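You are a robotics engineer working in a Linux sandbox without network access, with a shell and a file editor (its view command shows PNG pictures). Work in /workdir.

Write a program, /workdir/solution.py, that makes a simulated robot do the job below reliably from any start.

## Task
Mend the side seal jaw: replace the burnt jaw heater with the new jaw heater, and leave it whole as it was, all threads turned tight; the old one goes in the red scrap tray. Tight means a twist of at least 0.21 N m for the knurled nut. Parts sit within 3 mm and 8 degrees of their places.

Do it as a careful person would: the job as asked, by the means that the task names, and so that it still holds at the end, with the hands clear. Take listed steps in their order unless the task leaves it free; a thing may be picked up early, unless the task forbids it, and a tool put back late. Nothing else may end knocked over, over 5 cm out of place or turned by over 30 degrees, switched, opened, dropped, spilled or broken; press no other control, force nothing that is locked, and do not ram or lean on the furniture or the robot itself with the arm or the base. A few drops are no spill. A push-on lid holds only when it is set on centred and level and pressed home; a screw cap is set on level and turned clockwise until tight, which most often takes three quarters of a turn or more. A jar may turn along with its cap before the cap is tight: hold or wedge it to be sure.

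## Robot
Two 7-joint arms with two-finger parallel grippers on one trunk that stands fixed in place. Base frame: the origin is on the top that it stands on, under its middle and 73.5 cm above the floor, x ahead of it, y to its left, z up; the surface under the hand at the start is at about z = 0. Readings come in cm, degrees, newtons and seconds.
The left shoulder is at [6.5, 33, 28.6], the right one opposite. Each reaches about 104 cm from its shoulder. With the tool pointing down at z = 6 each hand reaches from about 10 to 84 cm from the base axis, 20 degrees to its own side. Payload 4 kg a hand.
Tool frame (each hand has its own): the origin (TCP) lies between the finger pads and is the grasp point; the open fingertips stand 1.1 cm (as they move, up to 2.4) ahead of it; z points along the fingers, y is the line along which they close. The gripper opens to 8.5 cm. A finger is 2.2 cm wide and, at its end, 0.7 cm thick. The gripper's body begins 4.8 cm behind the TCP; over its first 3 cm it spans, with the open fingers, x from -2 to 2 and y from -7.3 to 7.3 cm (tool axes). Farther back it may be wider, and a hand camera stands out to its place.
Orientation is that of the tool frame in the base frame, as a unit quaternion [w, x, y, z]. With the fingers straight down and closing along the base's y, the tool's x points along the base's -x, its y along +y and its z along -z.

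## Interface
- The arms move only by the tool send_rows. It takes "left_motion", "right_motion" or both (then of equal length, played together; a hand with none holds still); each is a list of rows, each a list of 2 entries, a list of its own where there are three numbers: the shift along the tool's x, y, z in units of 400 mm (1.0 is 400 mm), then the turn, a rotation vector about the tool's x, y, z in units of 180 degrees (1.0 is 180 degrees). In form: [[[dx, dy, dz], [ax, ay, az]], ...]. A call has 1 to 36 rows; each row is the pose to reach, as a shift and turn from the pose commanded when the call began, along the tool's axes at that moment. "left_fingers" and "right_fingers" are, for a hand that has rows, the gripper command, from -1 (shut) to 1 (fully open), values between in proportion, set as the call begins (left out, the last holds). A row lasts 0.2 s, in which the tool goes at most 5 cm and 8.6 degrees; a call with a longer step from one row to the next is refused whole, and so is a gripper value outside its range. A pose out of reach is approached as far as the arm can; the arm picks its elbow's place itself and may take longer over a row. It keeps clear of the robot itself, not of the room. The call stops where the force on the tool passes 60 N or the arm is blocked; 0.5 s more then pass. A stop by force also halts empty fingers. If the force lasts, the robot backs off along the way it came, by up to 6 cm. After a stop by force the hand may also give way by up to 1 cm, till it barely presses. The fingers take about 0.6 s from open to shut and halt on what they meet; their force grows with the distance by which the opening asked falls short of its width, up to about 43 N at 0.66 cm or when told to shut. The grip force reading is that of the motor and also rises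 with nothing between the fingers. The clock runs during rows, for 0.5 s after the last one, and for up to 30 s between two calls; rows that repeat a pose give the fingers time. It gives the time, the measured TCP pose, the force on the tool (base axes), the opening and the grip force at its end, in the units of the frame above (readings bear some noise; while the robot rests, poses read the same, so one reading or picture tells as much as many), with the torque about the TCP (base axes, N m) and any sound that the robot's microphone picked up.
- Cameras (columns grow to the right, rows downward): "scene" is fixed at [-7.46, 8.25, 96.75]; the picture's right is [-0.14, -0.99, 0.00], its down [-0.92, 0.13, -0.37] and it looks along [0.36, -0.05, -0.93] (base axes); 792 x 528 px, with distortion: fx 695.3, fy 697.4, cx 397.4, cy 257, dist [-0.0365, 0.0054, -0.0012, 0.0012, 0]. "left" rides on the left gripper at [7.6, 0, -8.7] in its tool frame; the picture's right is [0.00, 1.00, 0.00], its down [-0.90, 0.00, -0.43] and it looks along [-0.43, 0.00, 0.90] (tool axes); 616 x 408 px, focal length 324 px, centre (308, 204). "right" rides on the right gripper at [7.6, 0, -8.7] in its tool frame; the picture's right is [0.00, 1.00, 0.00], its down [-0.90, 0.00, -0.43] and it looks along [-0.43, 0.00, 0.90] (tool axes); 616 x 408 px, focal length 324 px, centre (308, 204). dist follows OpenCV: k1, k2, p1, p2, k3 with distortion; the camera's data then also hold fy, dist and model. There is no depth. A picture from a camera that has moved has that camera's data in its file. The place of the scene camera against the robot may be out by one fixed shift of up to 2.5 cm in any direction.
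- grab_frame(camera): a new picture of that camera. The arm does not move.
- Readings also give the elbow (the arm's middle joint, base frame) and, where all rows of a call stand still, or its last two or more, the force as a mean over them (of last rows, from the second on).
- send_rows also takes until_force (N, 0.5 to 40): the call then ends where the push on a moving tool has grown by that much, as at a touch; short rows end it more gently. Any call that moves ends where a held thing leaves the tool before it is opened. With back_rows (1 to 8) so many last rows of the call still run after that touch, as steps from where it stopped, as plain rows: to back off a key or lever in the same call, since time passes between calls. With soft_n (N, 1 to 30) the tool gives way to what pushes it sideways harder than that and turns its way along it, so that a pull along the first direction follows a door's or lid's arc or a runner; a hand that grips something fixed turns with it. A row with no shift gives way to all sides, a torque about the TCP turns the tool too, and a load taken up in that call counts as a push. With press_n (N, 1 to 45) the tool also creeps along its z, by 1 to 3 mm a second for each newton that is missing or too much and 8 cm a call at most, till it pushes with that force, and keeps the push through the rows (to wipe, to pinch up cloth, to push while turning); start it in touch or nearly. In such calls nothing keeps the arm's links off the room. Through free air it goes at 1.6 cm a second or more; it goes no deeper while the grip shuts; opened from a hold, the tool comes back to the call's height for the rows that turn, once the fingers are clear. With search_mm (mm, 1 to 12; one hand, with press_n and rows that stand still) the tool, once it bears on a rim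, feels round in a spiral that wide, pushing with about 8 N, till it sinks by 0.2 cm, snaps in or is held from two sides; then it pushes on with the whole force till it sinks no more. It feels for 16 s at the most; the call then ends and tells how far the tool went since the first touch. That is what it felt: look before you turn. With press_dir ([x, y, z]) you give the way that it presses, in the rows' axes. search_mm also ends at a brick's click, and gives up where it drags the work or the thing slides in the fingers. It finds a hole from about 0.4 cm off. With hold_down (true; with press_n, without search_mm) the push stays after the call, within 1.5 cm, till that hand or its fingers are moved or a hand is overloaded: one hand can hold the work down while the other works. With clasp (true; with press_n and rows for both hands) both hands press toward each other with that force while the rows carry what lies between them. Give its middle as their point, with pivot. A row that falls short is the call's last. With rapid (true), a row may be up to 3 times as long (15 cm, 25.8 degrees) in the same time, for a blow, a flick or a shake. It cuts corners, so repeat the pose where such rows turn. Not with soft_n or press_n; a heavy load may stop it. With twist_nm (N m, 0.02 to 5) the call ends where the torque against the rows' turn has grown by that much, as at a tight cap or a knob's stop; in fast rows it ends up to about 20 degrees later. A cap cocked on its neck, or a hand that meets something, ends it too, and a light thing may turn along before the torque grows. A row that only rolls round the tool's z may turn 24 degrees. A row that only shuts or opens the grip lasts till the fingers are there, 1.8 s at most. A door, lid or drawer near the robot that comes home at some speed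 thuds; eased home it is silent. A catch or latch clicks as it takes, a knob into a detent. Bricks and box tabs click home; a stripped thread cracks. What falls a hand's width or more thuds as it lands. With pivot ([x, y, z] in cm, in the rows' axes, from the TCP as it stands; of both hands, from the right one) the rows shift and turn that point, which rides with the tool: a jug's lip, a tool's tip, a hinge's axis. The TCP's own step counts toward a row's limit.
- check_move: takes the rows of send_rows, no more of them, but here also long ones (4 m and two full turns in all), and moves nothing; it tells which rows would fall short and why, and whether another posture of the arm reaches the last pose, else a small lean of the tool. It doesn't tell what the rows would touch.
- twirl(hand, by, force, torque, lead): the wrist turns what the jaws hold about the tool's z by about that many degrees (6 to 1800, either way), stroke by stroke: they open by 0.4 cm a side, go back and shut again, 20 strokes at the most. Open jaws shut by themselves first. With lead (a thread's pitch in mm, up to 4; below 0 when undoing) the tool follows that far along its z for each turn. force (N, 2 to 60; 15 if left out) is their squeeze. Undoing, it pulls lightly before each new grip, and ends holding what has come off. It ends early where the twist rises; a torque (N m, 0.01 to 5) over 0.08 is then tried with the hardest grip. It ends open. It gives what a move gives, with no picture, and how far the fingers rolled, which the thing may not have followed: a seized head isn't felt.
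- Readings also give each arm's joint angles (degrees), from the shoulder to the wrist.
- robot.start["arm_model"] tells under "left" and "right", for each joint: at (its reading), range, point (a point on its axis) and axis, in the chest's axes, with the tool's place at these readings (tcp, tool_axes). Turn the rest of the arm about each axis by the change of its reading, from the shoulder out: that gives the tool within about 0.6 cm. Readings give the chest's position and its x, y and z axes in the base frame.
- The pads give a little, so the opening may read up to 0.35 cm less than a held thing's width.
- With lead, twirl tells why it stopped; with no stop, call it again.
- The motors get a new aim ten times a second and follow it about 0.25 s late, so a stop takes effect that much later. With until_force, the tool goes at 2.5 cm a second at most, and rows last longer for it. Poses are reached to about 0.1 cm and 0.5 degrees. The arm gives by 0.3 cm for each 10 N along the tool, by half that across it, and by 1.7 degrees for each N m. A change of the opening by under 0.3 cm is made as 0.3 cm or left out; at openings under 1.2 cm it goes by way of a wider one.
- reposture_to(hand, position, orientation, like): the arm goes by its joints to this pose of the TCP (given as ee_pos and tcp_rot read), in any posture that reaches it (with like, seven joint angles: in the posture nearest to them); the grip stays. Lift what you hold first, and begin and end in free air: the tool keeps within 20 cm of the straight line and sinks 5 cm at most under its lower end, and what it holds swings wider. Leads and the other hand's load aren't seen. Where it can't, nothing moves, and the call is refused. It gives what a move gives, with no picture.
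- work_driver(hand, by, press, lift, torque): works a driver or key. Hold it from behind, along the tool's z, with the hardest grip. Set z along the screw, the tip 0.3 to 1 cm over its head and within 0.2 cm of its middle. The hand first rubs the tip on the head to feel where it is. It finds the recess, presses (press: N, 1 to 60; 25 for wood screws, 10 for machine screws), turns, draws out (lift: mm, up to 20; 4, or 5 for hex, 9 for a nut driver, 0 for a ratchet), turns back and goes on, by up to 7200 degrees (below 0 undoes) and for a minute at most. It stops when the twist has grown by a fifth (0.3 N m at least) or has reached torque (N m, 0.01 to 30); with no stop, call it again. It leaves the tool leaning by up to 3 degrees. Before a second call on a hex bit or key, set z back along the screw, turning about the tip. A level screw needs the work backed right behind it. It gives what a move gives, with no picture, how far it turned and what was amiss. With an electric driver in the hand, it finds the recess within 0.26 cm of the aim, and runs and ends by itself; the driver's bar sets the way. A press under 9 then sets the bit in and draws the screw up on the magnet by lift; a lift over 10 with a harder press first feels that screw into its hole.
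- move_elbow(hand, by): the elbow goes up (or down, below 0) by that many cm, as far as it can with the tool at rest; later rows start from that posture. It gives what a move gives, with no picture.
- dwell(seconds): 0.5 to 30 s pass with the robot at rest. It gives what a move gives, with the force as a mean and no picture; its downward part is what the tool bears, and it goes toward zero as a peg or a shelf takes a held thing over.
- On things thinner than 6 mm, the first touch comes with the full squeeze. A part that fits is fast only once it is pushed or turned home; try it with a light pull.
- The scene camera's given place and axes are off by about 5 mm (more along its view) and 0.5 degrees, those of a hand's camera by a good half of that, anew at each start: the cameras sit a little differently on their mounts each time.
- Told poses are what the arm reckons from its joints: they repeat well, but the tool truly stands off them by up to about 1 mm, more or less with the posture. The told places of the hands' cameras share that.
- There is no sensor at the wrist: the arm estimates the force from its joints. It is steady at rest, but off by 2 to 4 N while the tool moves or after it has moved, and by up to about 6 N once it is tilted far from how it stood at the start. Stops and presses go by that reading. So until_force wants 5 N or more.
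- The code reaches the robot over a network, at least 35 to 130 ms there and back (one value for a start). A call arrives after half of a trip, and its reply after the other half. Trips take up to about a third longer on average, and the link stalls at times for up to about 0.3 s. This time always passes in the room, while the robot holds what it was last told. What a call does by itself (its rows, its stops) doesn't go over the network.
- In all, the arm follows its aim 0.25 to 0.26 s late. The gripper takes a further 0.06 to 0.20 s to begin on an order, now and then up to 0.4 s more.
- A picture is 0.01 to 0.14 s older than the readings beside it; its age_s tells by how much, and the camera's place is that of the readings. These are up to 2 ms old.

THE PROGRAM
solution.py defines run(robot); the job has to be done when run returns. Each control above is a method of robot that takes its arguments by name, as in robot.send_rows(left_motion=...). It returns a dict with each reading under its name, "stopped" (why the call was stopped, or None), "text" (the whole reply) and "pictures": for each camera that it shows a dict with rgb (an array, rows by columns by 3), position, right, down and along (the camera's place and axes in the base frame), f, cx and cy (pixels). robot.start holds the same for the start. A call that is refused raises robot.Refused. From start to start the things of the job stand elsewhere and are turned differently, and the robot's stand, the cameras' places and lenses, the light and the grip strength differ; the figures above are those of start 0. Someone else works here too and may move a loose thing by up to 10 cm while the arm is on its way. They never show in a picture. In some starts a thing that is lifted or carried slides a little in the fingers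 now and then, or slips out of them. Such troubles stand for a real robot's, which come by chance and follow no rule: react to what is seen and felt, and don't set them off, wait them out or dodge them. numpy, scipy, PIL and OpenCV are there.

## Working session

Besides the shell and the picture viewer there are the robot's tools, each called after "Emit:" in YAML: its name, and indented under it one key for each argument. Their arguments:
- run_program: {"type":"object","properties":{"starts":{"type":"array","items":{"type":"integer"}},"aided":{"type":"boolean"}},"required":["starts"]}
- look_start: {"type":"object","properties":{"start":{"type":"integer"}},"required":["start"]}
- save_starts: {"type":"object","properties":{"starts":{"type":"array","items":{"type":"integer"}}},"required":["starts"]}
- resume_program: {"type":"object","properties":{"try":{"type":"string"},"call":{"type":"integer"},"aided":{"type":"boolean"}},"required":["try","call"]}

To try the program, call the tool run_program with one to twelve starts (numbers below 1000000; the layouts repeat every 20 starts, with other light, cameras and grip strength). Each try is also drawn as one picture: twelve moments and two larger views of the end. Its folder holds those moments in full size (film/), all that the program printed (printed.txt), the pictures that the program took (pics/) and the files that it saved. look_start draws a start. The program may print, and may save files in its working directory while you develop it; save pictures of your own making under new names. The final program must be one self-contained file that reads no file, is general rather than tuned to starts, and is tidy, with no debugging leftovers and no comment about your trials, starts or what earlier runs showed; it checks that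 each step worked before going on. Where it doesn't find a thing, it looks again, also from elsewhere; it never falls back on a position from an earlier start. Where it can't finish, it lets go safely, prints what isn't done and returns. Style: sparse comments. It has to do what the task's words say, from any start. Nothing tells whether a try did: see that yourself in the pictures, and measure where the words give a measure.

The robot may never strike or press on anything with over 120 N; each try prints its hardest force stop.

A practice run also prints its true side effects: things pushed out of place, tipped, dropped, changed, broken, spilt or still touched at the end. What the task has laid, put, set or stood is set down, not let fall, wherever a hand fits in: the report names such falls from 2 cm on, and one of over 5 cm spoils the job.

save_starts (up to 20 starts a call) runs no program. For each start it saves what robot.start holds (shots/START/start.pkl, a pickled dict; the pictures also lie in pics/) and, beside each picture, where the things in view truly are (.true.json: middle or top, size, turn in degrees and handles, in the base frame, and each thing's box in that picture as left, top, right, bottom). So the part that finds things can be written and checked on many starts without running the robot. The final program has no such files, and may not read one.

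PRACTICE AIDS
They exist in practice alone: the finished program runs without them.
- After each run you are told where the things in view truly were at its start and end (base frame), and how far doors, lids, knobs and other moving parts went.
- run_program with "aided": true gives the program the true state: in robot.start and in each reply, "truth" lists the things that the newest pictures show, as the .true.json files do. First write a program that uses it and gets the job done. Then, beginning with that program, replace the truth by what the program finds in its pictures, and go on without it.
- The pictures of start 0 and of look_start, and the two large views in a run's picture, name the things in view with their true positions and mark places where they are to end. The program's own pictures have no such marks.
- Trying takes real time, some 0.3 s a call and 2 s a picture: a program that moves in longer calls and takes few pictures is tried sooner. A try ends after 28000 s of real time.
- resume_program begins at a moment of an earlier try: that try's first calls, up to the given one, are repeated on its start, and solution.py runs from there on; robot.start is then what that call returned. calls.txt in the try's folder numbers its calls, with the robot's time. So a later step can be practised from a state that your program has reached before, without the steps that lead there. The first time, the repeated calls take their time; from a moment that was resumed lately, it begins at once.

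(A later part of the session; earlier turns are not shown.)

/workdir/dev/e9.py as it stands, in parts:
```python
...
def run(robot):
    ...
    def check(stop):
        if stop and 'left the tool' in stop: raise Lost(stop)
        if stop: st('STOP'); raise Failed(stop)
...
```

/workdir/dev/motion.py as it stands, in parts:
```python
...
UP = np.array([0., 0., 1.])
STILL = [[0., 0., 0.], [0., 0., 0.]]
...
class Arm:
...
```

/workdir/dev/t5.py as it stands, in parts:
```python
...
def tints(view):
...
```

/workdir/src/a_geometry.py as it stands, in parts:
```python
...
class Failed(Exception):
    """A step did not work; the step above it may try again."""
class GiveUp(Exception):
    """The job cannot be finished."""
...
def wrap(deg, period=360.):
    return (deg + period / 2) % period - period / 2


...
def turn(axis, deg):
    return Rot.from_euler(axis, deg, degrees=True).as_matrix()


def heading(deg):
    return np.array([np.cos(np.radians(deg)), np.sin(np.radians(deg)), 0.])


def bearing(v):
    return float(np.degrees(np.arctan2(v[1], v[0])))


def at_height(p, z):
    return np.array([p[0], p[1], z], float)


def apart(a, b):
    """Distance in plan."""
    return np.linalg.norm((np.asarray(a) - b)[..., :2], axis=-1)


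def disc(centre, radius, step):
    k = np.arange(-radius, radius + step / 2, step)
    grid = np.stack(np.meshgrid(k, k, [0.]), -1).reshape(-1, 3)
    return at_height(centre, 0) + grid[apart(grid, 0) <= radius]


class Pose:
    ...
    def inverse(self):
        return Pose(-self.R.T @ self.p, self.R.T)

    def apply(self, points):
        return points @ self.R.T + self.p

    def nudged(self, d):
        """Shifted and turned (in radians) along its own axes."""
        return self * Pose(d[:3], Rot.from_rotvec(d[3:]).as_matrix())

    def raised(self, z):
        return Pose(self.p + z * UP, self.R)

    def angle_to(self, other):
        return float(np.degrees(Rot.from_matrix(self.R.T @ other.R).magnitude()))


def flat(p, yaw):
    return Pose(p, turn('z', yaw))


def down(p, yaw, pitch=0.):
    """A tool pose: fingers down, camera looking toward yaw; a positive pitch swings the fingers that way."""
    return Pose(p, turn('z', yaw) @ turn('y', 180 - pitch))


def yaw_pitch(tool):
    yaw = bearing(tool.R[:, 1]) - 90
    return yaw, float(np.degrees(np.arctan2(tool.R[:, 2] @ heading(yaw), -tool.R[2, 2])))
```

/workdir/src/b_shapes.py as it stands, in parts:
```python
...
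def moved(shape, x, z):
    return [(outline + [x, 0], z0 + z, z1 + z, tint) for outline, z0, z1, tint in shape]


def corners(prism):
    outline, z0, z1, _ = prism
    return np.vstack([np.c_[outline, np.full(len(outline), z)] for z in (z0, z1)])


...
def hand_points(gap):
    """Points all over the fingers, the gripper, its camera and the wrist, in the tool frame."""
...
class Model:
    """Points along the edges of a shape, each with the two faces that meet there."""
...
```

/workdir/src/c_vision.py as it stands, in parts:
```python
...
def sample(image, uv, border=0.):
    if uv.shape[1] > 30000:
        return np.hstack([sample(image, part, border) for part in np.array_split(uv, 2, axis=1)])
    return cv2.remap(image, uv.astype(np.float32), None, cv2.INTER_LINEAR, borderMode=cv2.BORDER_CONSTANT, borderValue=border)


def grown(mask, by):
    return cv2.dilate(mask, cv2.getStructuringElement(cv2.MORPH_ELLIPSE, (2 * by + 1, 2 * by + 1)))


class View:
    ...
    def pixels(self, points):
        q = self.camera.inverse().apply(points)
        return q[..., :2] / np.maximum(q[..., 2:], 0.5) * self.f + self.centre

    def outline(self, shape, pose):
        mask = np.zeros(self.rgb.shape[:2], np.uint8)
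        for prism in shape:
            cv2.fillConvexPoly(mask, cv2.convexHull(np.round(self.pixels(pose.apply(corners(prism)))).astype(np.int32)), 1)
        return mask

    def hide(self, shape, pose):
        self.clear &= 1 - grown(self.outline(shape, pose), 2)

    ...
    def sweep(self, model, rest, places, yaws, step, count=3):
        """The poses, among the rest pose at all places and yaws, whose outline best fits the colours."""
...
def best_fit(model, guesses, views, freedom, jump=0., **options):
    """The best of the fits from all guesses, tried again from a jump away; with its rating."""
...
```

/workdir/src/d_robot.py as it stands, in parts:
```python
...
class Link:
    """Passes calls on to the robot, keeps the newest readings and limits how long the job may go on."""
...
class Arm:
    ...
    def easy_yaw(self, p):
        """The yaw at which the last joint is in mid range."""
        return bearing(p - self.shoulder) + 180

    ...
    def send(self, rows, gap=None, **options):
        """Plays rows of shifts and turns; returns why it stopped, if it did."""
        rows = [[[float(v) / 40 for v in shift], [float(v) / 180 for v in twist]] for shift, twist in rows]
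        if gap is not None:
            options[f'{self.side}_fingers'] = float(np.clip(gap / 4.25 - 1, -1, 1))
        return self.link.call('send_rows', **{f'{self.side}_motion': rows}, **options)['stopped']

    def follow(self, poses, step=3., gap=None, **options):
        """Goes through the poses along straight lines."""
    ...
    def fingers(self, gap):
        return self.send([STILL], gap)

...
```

```bash
cd /workdir/src; grep -h -o "turns too hard[^;]*\|[a-z ,]*strokes slip[^;]*" /workdir/runs/00*/printed.txt | sort | uniq -c | head -3; grep -h "^touch" /workdir/runs/011_start10/log.txt | cut -c1-260 | head -3
cat > e_world.py <<'EOF'
# ---------------------------------------------------------------- what is known about the bench

class Thing:
    """Its seat is its pose on its base, which is another thing or an arm; with no base, in the robot's frame."""
    round, rests = False, (np.eye(3),)

    def __init__(self, name, shape, solid=None):
        self.name, self.shape, self.solid = name, shape, solid
        self.base, self.seat, self.level, self.lost = None, None, True, False

    @property
    def pose(self):
        return self.seat if self.base is None else self.base.pose * self.seat

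    def resting(self, R):
        """The pose in which it lies on the table at the origin, turned by R."""
        return Pose(-min((corners(prism) @ R[2]).min() for prism in self.shape) * UP, R)


class Part(Thing):
    """A thing to handle. Its axis is the long one, or the one it is round about; holds are places along that."""

    def __init__(self, name, shape, axis, holds, rests, home, entry):
        super().__init__(name, shape)
        self.axis, self.round, self.holds, self.rests = axis, axis == 2, holds, rests
        self.home, self.entry, self.engaged, self.jammed = home, entry, 0, False

    def turns_needed(self, pose):
        """Quarter turns from this pose to upright."""
        if pose.R[2, 2] > 0.7:
            return 0
        return 1 if (abs(pose.R[2, self.axis]) < 0.7) == self.round else 2


class Bench:
    """A plan of the bench: where bare table has been seen, where something unknown stands, and how high the known things are."""
    CELL, CORNER, SIZE, TALL = 0.5, np.array([-30., -85.]), (280, 360), 27.

    def __init__(self, things):
        self.things, self.models = things, {}
        self.cells = np.concatenate([np.moveaxis(np.indices(self.SIZE), 0, -1) * self.CELL + self.CORNER, np.zeros(self.SIZE + (1,))], -1)
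        self.bare, self.covered = np.zeros(self.SIZE, np.uint8), np.zeros(self.SIZE, np.uint8)
        self.robot = (apart(self.cells, 0) < 9) | (apart(np.abs(self.cells), np.array([6, 33, 0])) < 7.5)

    def parts_on(self, base):
        return [thing for thing in self.things if thing.base is base]

    def model(self, thing):
        """The model of a thing with all that sits on it."""
        parts = self.parts_on(thing)
        key = (thing.name, *[(part.name, *np.round(part.seat.p, 2)) for part in parts])
        if key not in self.models:
            self.models[key] = Model(sum((moved(part.shape, *part.seat.p[::2]) for part in parts), thing.shape))
        return self.models[key]

    def prisms_of(self, part):
        """Which prisms are the part's in the model of its base."""
        if part.base is None:
            return None
        before = itertools.takewhile(lambda other: other is not part, self.parts_on(part.base))
        return len(part.base.shape) + sum(len(other.shape) for other in before) + np.arange(len(part.shape))

    def standing(self, but=None):
        return [thing for thing in self.things if thing is not but and not thing.lost and not isinstance(thing.base, Arm)]

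    def absorb(self, view):
        known = np.zeros_like(view.clear)
        for thing in self.standing():
            known |= view.outline(thing.shape, thing.pose)
        uv, usable = view.pixels(self.cells), 1 - grown(known | 1 - view.clear, 8)
        self.bare |= sample(view.clear * (1 - view.thing), uv) > 0.8
        self.covered |= sample(usable * view.thing * (view.tints['green'] < 0.7), uv) > 0.8

    def at(self, plan, points):
        index = np.clip(np.round((points[..., :2] - self.CORNER) / self.CELL).astype(int), 0, np.array(self.SIZE) - 1)
        return plan[index[..., 0], index[..., 1]]

    def heights(self, slack=0., but=None):
        unknown = cv2.morphologyEx(self.covered & 1 - self.bare, cv2.MORPH_CLOSE, np.ones((5, 5), np.uint8))
        plan = np.maximum(cv2.morphologyEx(unknown, cv2.MORPH_OPEN, np.ones((9, 9), np.uint8)), self.robot).astype(np.float32) * self.TALL
        for thing in self.standing(but):
            for prism in thing.solid or thing.shape:
                points, mask = thing.pose.apply(corners(prism)), np.zeros(self.SIZE, np.uint8)
                hull = cv2.convexHull(np.round((points[:, 1::-1] - self.CORNER[::-1]) / self.CELL * 16).astype(np.int32))
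                plan = np.maximum(plan, cv2.fillConvexPoly(mask, hull, 1, shift=4) * np.float32(points[:, 2].max()))
        return grown(plan, int(round(slack / self.CELL)))

    def lowest(self, heights, points, tool):
        """The least height of the TCP at which these points of the tool frame clear the heights."""
        points = tool.apply(points)
        return float((self.at(heights, points) - points[:, 2]).max() + tool.p[2])

    def room(self):
        """How far each cell is from anything but bare table."""
        bare = cv2.morphologyEx(self.bare, cv2.MORPH_CLOSE, np.ones((7, 7), np.uint8)) & (self.heights() == 0) & (self.cells[..., 0] > 6)
        return cv2.distanceTransform(bare, cv2.DIST_L2, 5) * self.CELL

    def places(self, thing, centre, radius, step):
        """Points on which a thing could lie, leaving out unknown obstacles and its own twins."""
        points = disc(centre, radius, step)
        if isinstance(thing, Part):
            points[:, 2] = self.at(self.heights(but=thing), points)
            for other in self.standing(thing):
                if isinstance(other, Part) and other.shape is thing.shape:
                    points = points[apart(points, other.pose.p) > 2]
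        return points[points[:, 2] < 14]


EOF
cat > f_job.py <<'EOF'
# ---------------------------------------------------------------- moving and looking

class Worker:
    """Moves one arm at a time over the bench and keeps track of the things on it."""

    def __init__(self, robot, things):
        self.link, self.bench = Link(robot), Bench(things)
        self.arms = [Arm(self.link, 'left'), Arm(self.link, 'right')]
        self.arm = self.arms[0]

    @property
    def held(self):
        return next(iter(self.bench.parts_on(self.arm)), None)

    def lose(self, part):
        part.seat, part.base, part.level, part.lost = part.pose, None, False, True

    def check(self, stop, expected=False):
        """Raises if what was held has gone, or if the move was stopped when it should not have been."""
        part = self.held
        if part and ('left the tool' in (stop or '') or self.arm.gap < 0.8):
            self.lose(part)
            raise Failed(f'the {part.name} slipped out of the fingers')
        if stop and not expected:
            raise Failed(stop)
        return stop

    def moving_points(self, gap=None):
        points = hand_points(max(self.arm.gap, gap or 0))
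        return np.vstack([points, self.held.seat.apply(self.bench.model(self.held).points[::3])]) if self.held else points

    def travel(self, goal, gap=None):
        """Goes to a pose in free air, no higher than the things on the way require."""
        arm, start = self.arm, self.arm.pose
        if apart(goal.p, start.p) > 0.8 or start.angle_to(goal) > 5:
            route, points, heights = arm.route(goal), self.moving_points(gap), np.maximum(self.bench.heights(2.5), 1.5)
            z = maximum_filter1d([self.bench.lowest(heights, points, pose) + 2 for pose in route], 3)
            z = np.maximum(z, min(start.p[2], goal.p[2]) if self.held else [pose.p[2] for pose in route])
            z = np.minimum(np.maximum.accumulate(z), np.maximum.accumulate(z[::-1])[::-1])
            route = [Pose(at_height(pose.p, height), pose.R) for pose, height in zip(route, z)]
            if z[0] > start.p[2] + 0.3:
                self.check(arm.follow([start.raised(z[0] - start.p[2])], 1.2 if self.held else 2.5))
            self.check(arm.follow(route[1:] + [goal] * (z[-1] <= goal.p[2]), gap=gap))
        for _ in range(3):
            opened = gap is None or abs(arm.gap - gap) < 0.35
            if np.linalg.norm(arm.pose.p - goal.p) < 0.07 and arm.pose.angle_to(goal) < 0.35 and opened:
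                break
            self.check(arm.follow([arm.pose] * (not opened) + [goal], 2, gap))
        if np.linalg.norm(arm.pose.p - goal.p) > 0.6:
            raise Failed('the arm fell short')

    def touch(self, goal, step=0.2, force=6):
        """Goes on slowly; tells whether something was met on the way."""
        return bool(self.check(self.arm.follow([goal], step, until_force=force), expected=True))

    def use(self, arm):
        if arm is not self.arm:
            self.stand_by()
            self.arm = arm

    def stand_by(self):
        p = at_height(self.arm.shoulder + 34 * heading(self.arm.sign * 40), 36)
        self.travel(down(p, self.arm.easy_yaw(p)))

    def look(self):
        """Takes a picture, and notes where a held part now sits in the fingers."""
        view, part = self.arm.view(), self.held
        if part:
            self.measure_hold(part, view)
            view.hide(part.shape, part.pose)
        self.bench.absorb(view)
        return view

    def measure_hold(self, part, view):
        tool, model = self.arm.pose, self.bench.model(part)
        slid = [Pose(part.seat.p + z * UP, part.seat.R) for z in (0, -0.4, 0.4, 0.8, 1.2)]
        pose, score = best_fit(model, [tool * grip for grip in slid], [view], (0.1, 0.05, 0.5, 0.01, 0.01, 0.01), axes=tool.R)
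        if view.support(model, pose) < 0.7:
            swung = [tool * Pose(R=turn('y', a)) * grip for a in (0, 7, -7, 15, -15) for grip in slid[::2]]
            other, better = best_fit(model, swung, [view], (0.4, 0.05, 0.5, 0.01, 5, 0.01), axes=tool.R)
            if better > score + 0.08:
                pose, score = other, better
        note('hold', part, pose, score, view, model)  #dbg
        if view.support(model, pose) > 0.3:
            grip = tool.inverse() * pose
            part.seat = Pose(grip.p * [1, 0, 1], grip.R)

    def viewpoint(self, p, yaws):
        """A pose within reach at or near p, clear of everything below."""
        heights, points, inward = self.bench.heights(1.5), self.moving_points(), heading(bearing(self.arm.shoulder - p))
        inward *= np.sign(apart(p, self.arm.shoulder) - 42)
        options = []
        for back, (rank, yaw) in itertools.product((0, 3, 6, 10, 15, 22, 30, 40), enumerate(yaws)):
            tool = down(p + back * inward, yaw)
            rise = max(0, self.bench.lowest(heights, points, tool) + 1.5 - p[2])
            tool = tool.raised(rise)
            options.append((back + rise + 2 * rank + 20 * max(0, 1.5 - self.arm.margin(tool)), tool))
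        return min(options, key=lambda option: option[0])[1]

    def look_at(self, thing, swing=0.):
        pose, easy = thing.pose, self.arm.easy_yaw(thing.pose.p)
        axis = pose.R[:, 2 if thing.round else 0]
        if abs(axis[2]) > 0.7:
            yaws = [easy + swing + d for d in (0, 45, -45, 90, -90, 135, -135)]
        else:
            yaw = easy + wrap(bearing(axis) - easy, 180)
            yaws = [yaw + swing, yaw - swing, yaw + swing + 180]
        p = at_height(pose.p, 2 * pose.p[2] + 8 + 4 * (not thing.level) if isinstance(thing, Part) else 20)
        if self.held:
            p += 5 * heading(yaws[0] + 90) + 3 * UP
        self.travel(self.viewpoint(p, yaws), None if self.held else 5.5)
        return self.look()

    def candidates(self, thing, view, rests, centre, radius, step):
        """Rough poses for a thing around a centre, turned by up to a quarter turn from how it last lay."""
        places, found = self.bench.places(thing, centre, radius, step), []
        for R in rests:
            yaws = np.zeros(1) if thing.round and abs(R[2, 2]) > 0.9 else np.arange(-90, 90, 7.5)
            found += view.sweep(self.bench.model(thing), thing.resting(R), places, yaws, step)
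        return found

    def rests(self, thing):
        return [turn('z', bearing(thing.seat.R[:, 0])) @ R for R in thing.rests]

    def sight(self, thing, view):
        """Finds a thing that lies level near where it was; tells whether it did."""
        model = self.bench.model(thing)
        pose, score = best_fit(model, [thing.seat], [view], ON_TABLE, axes=np.eye(3))
        if score < 0.68 or apart(pose.p, thing.seat.p) > 0.6:
            guesses = [pose] + self.candidates(thing, view, [thing.seat.R], thing.seat.p, 13, 0.5)
            pose, score = best_fit(model, guesses, [view], ON_TABLE, 1.2)
        note('sight', thing, pose, score, view, model)  #dbg
        if score > 0.48:
            thing.seat = pose
        return score > 0.48

    def examine(self, part):
        """Finds from two sides how a part lies after a fall; tells whether it did."""
        model, views = self.bench.model(part), [self.look_at(part, swing) for swing in (50, 0)]
        guesses = [part.seat] + [pose for view in views for pose in self.candidates(part, view, self.rests(part), part.seat.p, 4, 0.3)]
        pose, score = best_fit(model, guesses, views, ANYHOW, 0.6)
        lean = Rot.align_vectors([UP], [max(np.vstack([pose.R.T, -pose.R.T]), key=lambda v: v[2])])[0]
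        if part.round and abs(pose.R[2, 2]) < 0.7:
            lean = Rot.align_vectors([pose.R[:, 2] * [1, 1, 0]], [pose.R[:, 2]])[0]
        lying = part.resting(lean.as_matrix() @ pose.R)
        floors = np.unique(self.bench.at(self.bench.heights(but=part), disc(pose.p, 1.5, 0.5)))
        level, same = best_fit(model, [Pose(at_height(pose.p, z) + lying.p, lying.R) for z in floors], views, ON_TABLE)
        note('examine', part, pose, score, views[-1], model)  #dbg
        note('levelled', part, level, same, views[-1], model)  #dbg
        if score > 0.42:
            part.seat, part.level = (level, True) if same > score - 0.06 else (pose, False)
        return score > 0.42

    def shows(self, part, view):
        """Whether a picture from close by shows the part where it should be; corrects the place a little."""
        whole = part.base or part
        model = self.bench.model(whole)
        pose, score = best_fit(model, [whole.seat], [view], (0.3, 0.3, 0.001, 0.01, 0.01, 1.5), 0.5 * (whole is part))
        support = view.support(model, pose, self.bench.prisms_of(part))
        note(f'shows {part.name} {support:.2f}', whole, pose, score, view, model)  #dbg
        if support < 0.35 or apart(pose.p, whole.seat.p) > 0.9:
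            return False
        whole.seat = pose
        return True

    def locate(self, thing):
        """Looks at a thing, or at its base, till it lies where it was expected; returns the last picture."""
        for _ in range(5):
            if thing.lost:
                self.search(thing)
            whole = thing.base or thing
            before = whole.seat
            if not whole.level and not self.examine(whole):
                whole.lost = True
                continue
            view = self.look_at(whole)
            if whole.level and not self.sight(whole, view):
                whole.lost = True
            elif apart(whole.seat.p, before.p) < 1.5 and whole.seat.angle_to(before) < (360 if whole.round else 15):
                return view
        raise Failed(f'the {thing.name} does not stay put')

    def tour(self):
        """High poses from which the arm sees its side of the bench."""
        for radius, angle in ((42, -25), (42, 25), (56, 10), (56, -25)):
            p = at_height(self.arm.shoulder + radius * heading(self.arm.sign * angle), 36)
            yield from (down(p, self.arm.easy_yaw(p) + d) for d in (0, 110, -110))

    def search(self, thing):
        """Looks for a lost thing around its last place, then all over the bench with both arms."""
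        last, model, tried = thing.seat, self.bench.model(thing), []
        for arm in [self.arm] if self.held else sorted(self.arms, key=lambda arm: arm is not self.arm):
            self.use(arm)
            near = [self.viewpoint(at_height(last.p, 27), [arm.easy_yaw(last.p) + d]) for d in (-60, 90)]
            for tool in near * bool(arm.margin(near[0]) > 0 and apart(near[0].p, last.p) < 15) + list(self.tour()):
                self.use(arm)
                self.travel(tool, None if self.held else 8.5)
                view, thing.seat = self.look(), last
                guesses = self.candidates(thing, view, self.rests(thing), tool.p, 36, 0.6)
                found = sorted((best_fit(model, [guess], [view], ON_TABLE) for guess in guesses), key=lambda f: -f[1])
                for pose, score in found[:3]:
                    note('candidate', thing, pose, score, view, model)  #dbg
                    if score < 0.36 or any(apart(pose.p, p) < 2.5 for p in tried):
                        continue
                    thing.seat = pose
                    if not self.held:
                        self.use(max(self.arms, key=lambda a: min(a.margin(down(pose.p + 8 * UP, a.easy_yaw(pose.p))), 1 + (a is arm))))
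                    if self.examine(thing) if isinstance(thing, Part) else self.sight(thing, self.look_at(thing)):
                        thing.lost = False
                        return
                    tried.append(pose.p)
        raise GiveUp(f'the {thing.name} is nowhere to be seen')


# ---------------------------------------------------------------- handling

class Handler(Worker):
    """Takes parts, turns them over and puts them down."""

    def width(self, part, pose, tool):
        q = (tool.inverse() * pose).apply(self.bench.model(part).points)
        q = q[(np.abs(q[:, 0]) < 1.1) & (np.abs(q[:, 2] - 0.5) < 1.85)]
        return float(np.ptp(q[:, 1])) if len(q) else 0.

    def grasps(self, arm, part, pose, pitch, holds):
        """Tool poses that close across the part's axis, the easiest first."""
        axis, easy = pose.R[:, part.axis], arm.easy_yaw(pose.p)
        if part.round and abs(axis[2]) > 0.7:
            yaws = easy + np.array([0, 30, -30, 60, -60, 90, -90, 120, -120, 150, -150])
        else:
            yaw = easy + wrap(bearing(pose.R[:, 2] if abs(axis[2]) > 0.7 else axis) - easy, 180)
            yaws = [yaw, yaw + 180]
        bottom = pose.apply(self.bench.model(part).points)[:, 2].min()
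        for hold, yaw in itertools.product(holds, yaws):
            tool = down(pose.p + hold * axis, yaw, pitch).nudged([0, 0, 0.5 * abs(np.sin(np.radians(pitch))) - 1.75, 0, 0, 0])
            yield tool.raised(max(0, bottom + 0.2 - tool.apply(hand_points(2))[:, 2].min()))

    def workable(self, arm, tool, gap, heights, margin=0.7):
        return (min(arm.margin(tool), arm.margin(tool.raised(8)) + 0.5) > margin
                and self.bench.lowest(heights, hand_points(gap), tool) < tool.p[2] + 0.02)

    def plan(self, arm, part, pose, heights, pitches, holds, margin=0.7):
        """Workable grasps, each with an opening and the pitch to let go with; a change of pitch has to help the part upright."""
        for pitch, release in pitches:
            for tool in self.grasps(arm, part, pose, pitch, holds):
                after = down(tool.p, yaw_pitch(tool)[0], release) * tool.inverse() * pose
                if pitch != release and (part.turns_needed(after) >= part.turns_needed(pose) or after.p[2] > tool.p[2]):
                    continue
                for spare in (2.2, 1.2):
                    gap = self.width(part, pose, tool) + spare
                    if gap < 8.5 and self.workable(arm, tool, gap, heights, margin):
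                        yield tool, gap, release
                        break

    def onward(self, arm, part, pose, heights, margin=0.7):
        """The grasps that come next: the usual ones for an upright part, else those that turn it over."""
        if part.turns_needed(pose) == 0:
            return self.plan(arm, part, pose, heights, [(0, 0)], part.holds[:1], margin)
        holds = part.holds[:1] if part.round else part.holds[1:]
        return self.plan(arm, part, pose, heights, [(-55, 35), (35, -55), (-62, 28), (28, -62)], holds, margin)

    def approach(self, part, tool, gap):
        """Brings the open fingers round a part and makes sure that it is there."""
        self.travel(tool.raised(3.5), gap)
        if self.touch(tool, 0.5, 10):
            raise Failed(f'the fingers met something above the {part.name}')
        before = part.pose.p
        if not self.shows(part, self.look()):
            raise Failed(f'the {part.name} is not between the fingers')
        tool = Pose(tool.p + part.pose.p - before, tool.R)
        if np.linalg.norm(tool.p - self.arm.pose.p) > 0.15:
            self.check(self.arm.follow([tool]))

    def close_on(self, part):
        width = self.width(part, part.pose, self.arm.pose)
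        self.arm.fingers(0)
        if abs(self.arm.gap - width + 0.05) > 0.45:
            self.arm.fingers(width + 2)
            part.level = part.base is not None
            raise Failed(f'the fingers did not close on the {part.name}')
        grip = self.arm.pose.inverse() * part.pose
        across = max((grip.R[:, k] for k in range(3) if k != part.axis), key=lambda v: abs(v[1]))
        square = Rot.align_vectors([[0, np.sign(across[1]), 0]], [across])[0].as_matrix()
        part.base, part.seat = self.arm, Pose(grip.p * [1, 0, 1], square @ grip.R)

    def let_go(self, part, base=None, seat=None):
        self.arm.fingers(self.arm.gap + (1.1 if base and part.round else 1.8))
        part.base, part.seat = base, seat or part.pose

    def free_spot(self, part, pitch):
        """A tool pose nearby that sets the held part on bare table, where the main arm can go on with it."""
        arm, main, start, room = self.arm, self.arms[0], self.arm.pose, self.bench.room()
        heights, points, yaw = self.bench.heights(1.5), self.bench.model(part).points[::4], yaw_pitch(start)[0]
        bottom = (down([0, 0, 0], 0, pitch) * part.seat).apply(points)[:, 2].min()
        spots = disc(start.p, 70, 1.5)
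        spots = spots[(self.bench.at(room, spots) > 3) & np.all([np.abs(apart(spots, a.shoulder) - 45) < 20 for a in (arm, main)], 0)]
        spots = spots[np.argsort(apart(spots, start.p))][:700]
        for clear, margin in ((3, 2.5), (1.5, 1)):
            for spot, swing in itertools.product(spots, (0, 30, -30, 60, -60, 90, -90, 120, -120, 150, -150, 180)):
                tool = down(at_height(spot, -bottom), yaw + swing, pitch)
                tool.p[:2] -= (tool.R @ part.seat.p)[:2]
                pose = tool * part.seat
                if (self.bench.at(room, pose.apply(points)).min() > clear and self.workable(arm, tool.raised(1), arm.gap + 2, heights, margin)
                        and next(self.onward(main, part, pose, heights, margin), None)):
                    return tool
        raise Failed(f'there is no room for the {part.name}')

    def put_down(self, part, pitch=0.):
        axis = part.seat.R[:, part.axis]
        tool = self.free_spot(part, pitch + wrap(bearing(axis[::-2]) - pitch, 90))
        self.travel(tool.raised(3))
        self.look()
        bottom = (tool * part.seat).apply(self.bench.model(part).points)[:, 2].min()
        if not self.touch(tool.raised(-bottom - 0.6)) or part.pose.apply(self.bench.model(part).points)[:, 2].min() > 1.5:
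            raise Failed(f'the {part.name} did not meet the table')
        self.let_go(part)
        part.level = pitch == 0 and part.seat.R[2, 2] > 0.99
        if part.level:
            part.seat = flat(at_height(part.seat.p, part.resting(np.eye(3)).p[2]), bearing(part.seat.R[:, 0]))

    def seating_pose(self, part, base, seat, swing=0.):
        """The tool pose that has the held part in a seat; a round part may be turned any way."""
        pose = base.pose * seat
        tools = [pose * part.seat.inverse()]
        if part.round:
            easy = self.arm.easy_yaw(pose.p) + swing
            turns = [easy + d for d in (0, 45, -45, 90, -90, 135, -135)] if part.holds[0] < 1 or base.solid else [easy + wrap(bearing(pose.R[:, 0]) - easy, 180)]
            tools = [pose * flat([0, 0, 0], yaw - yaw_pitch(tools[0])[0]) * part.seat.inverse() for yaw in turns]
        return max(tools, key=lambda tool: min(self.arm.margin(tool), 2))

    def insert(self, part, base, seat, entry, swing=0.):
        """Lowers the held part into a seat that it first meets entry cm higher up, feeling for the way in."""
        for _ in range(3):
            self.travel(self.seating_pose(part, base, seat, swing).raised(entry + 2))
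            before = base.seat
            if self.sight(base, self.look()) and apart(base.seat.p, before.p) < 0.6:
                break
            self.locate(base)
        else:
            raise Failed(f'the {base.name} does not stay put')
        self.travel(self.seating_pose(part, base, seat, swing).raised(entry + 1))
        for _ in range(3):
            if not self.touch(self.arm.pose.raised(seat.p[2] - 0.6 - part.pose.p[2])):
                raise Failed(f'the {part.name} met nothing')
            self.look()
            note(f'insert {part.pose.p[2] - seat.p[2]:.2f}', part, part.pose)  #dbg
            if abs(part.pose.p[2] - seat.p[2]) < 0.35:
                return self.let_go(part, base, seat)
            press = [float(v) for v in -self.arm.pose.R[2]]
            self.check(self.arm.send([STILL] * 5, press_n=8, search_mm=5, press_dir=press), expected=True)
            self.check(self.arm.follow([self.arm.pose.raised(0.35)]))
        raise Failed(f'the {part.name} does not go in')


EOF
```

```text
touch c 219 t 416.0 [30.23, 2.22, 17.39] F [0.1, 2.0, 0.3] g 1.6 J [94, 29, 60, 110, -29, 59, -56] stopped in row 9 (left hand): the force on the tool changed by as much as was asked; the commanded pose now li 
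touch c 249 t 463.3 [28.6, 1.23, 16.3] F [-0.6, 0.3, 1.4] g 2.8 J [96, 30, 60, 111, -31, 57, -57]  
touch c 274 t 495.3 [28.53, 1.05, 15.51] F [1.3, 1.0, 2.5] g 4.2 J [95, 31, 58, 111, -32, 56, -56] stopped in row 6 (left hand): the force on the tool changed by as much as was asked; the commanded pose now li 
```

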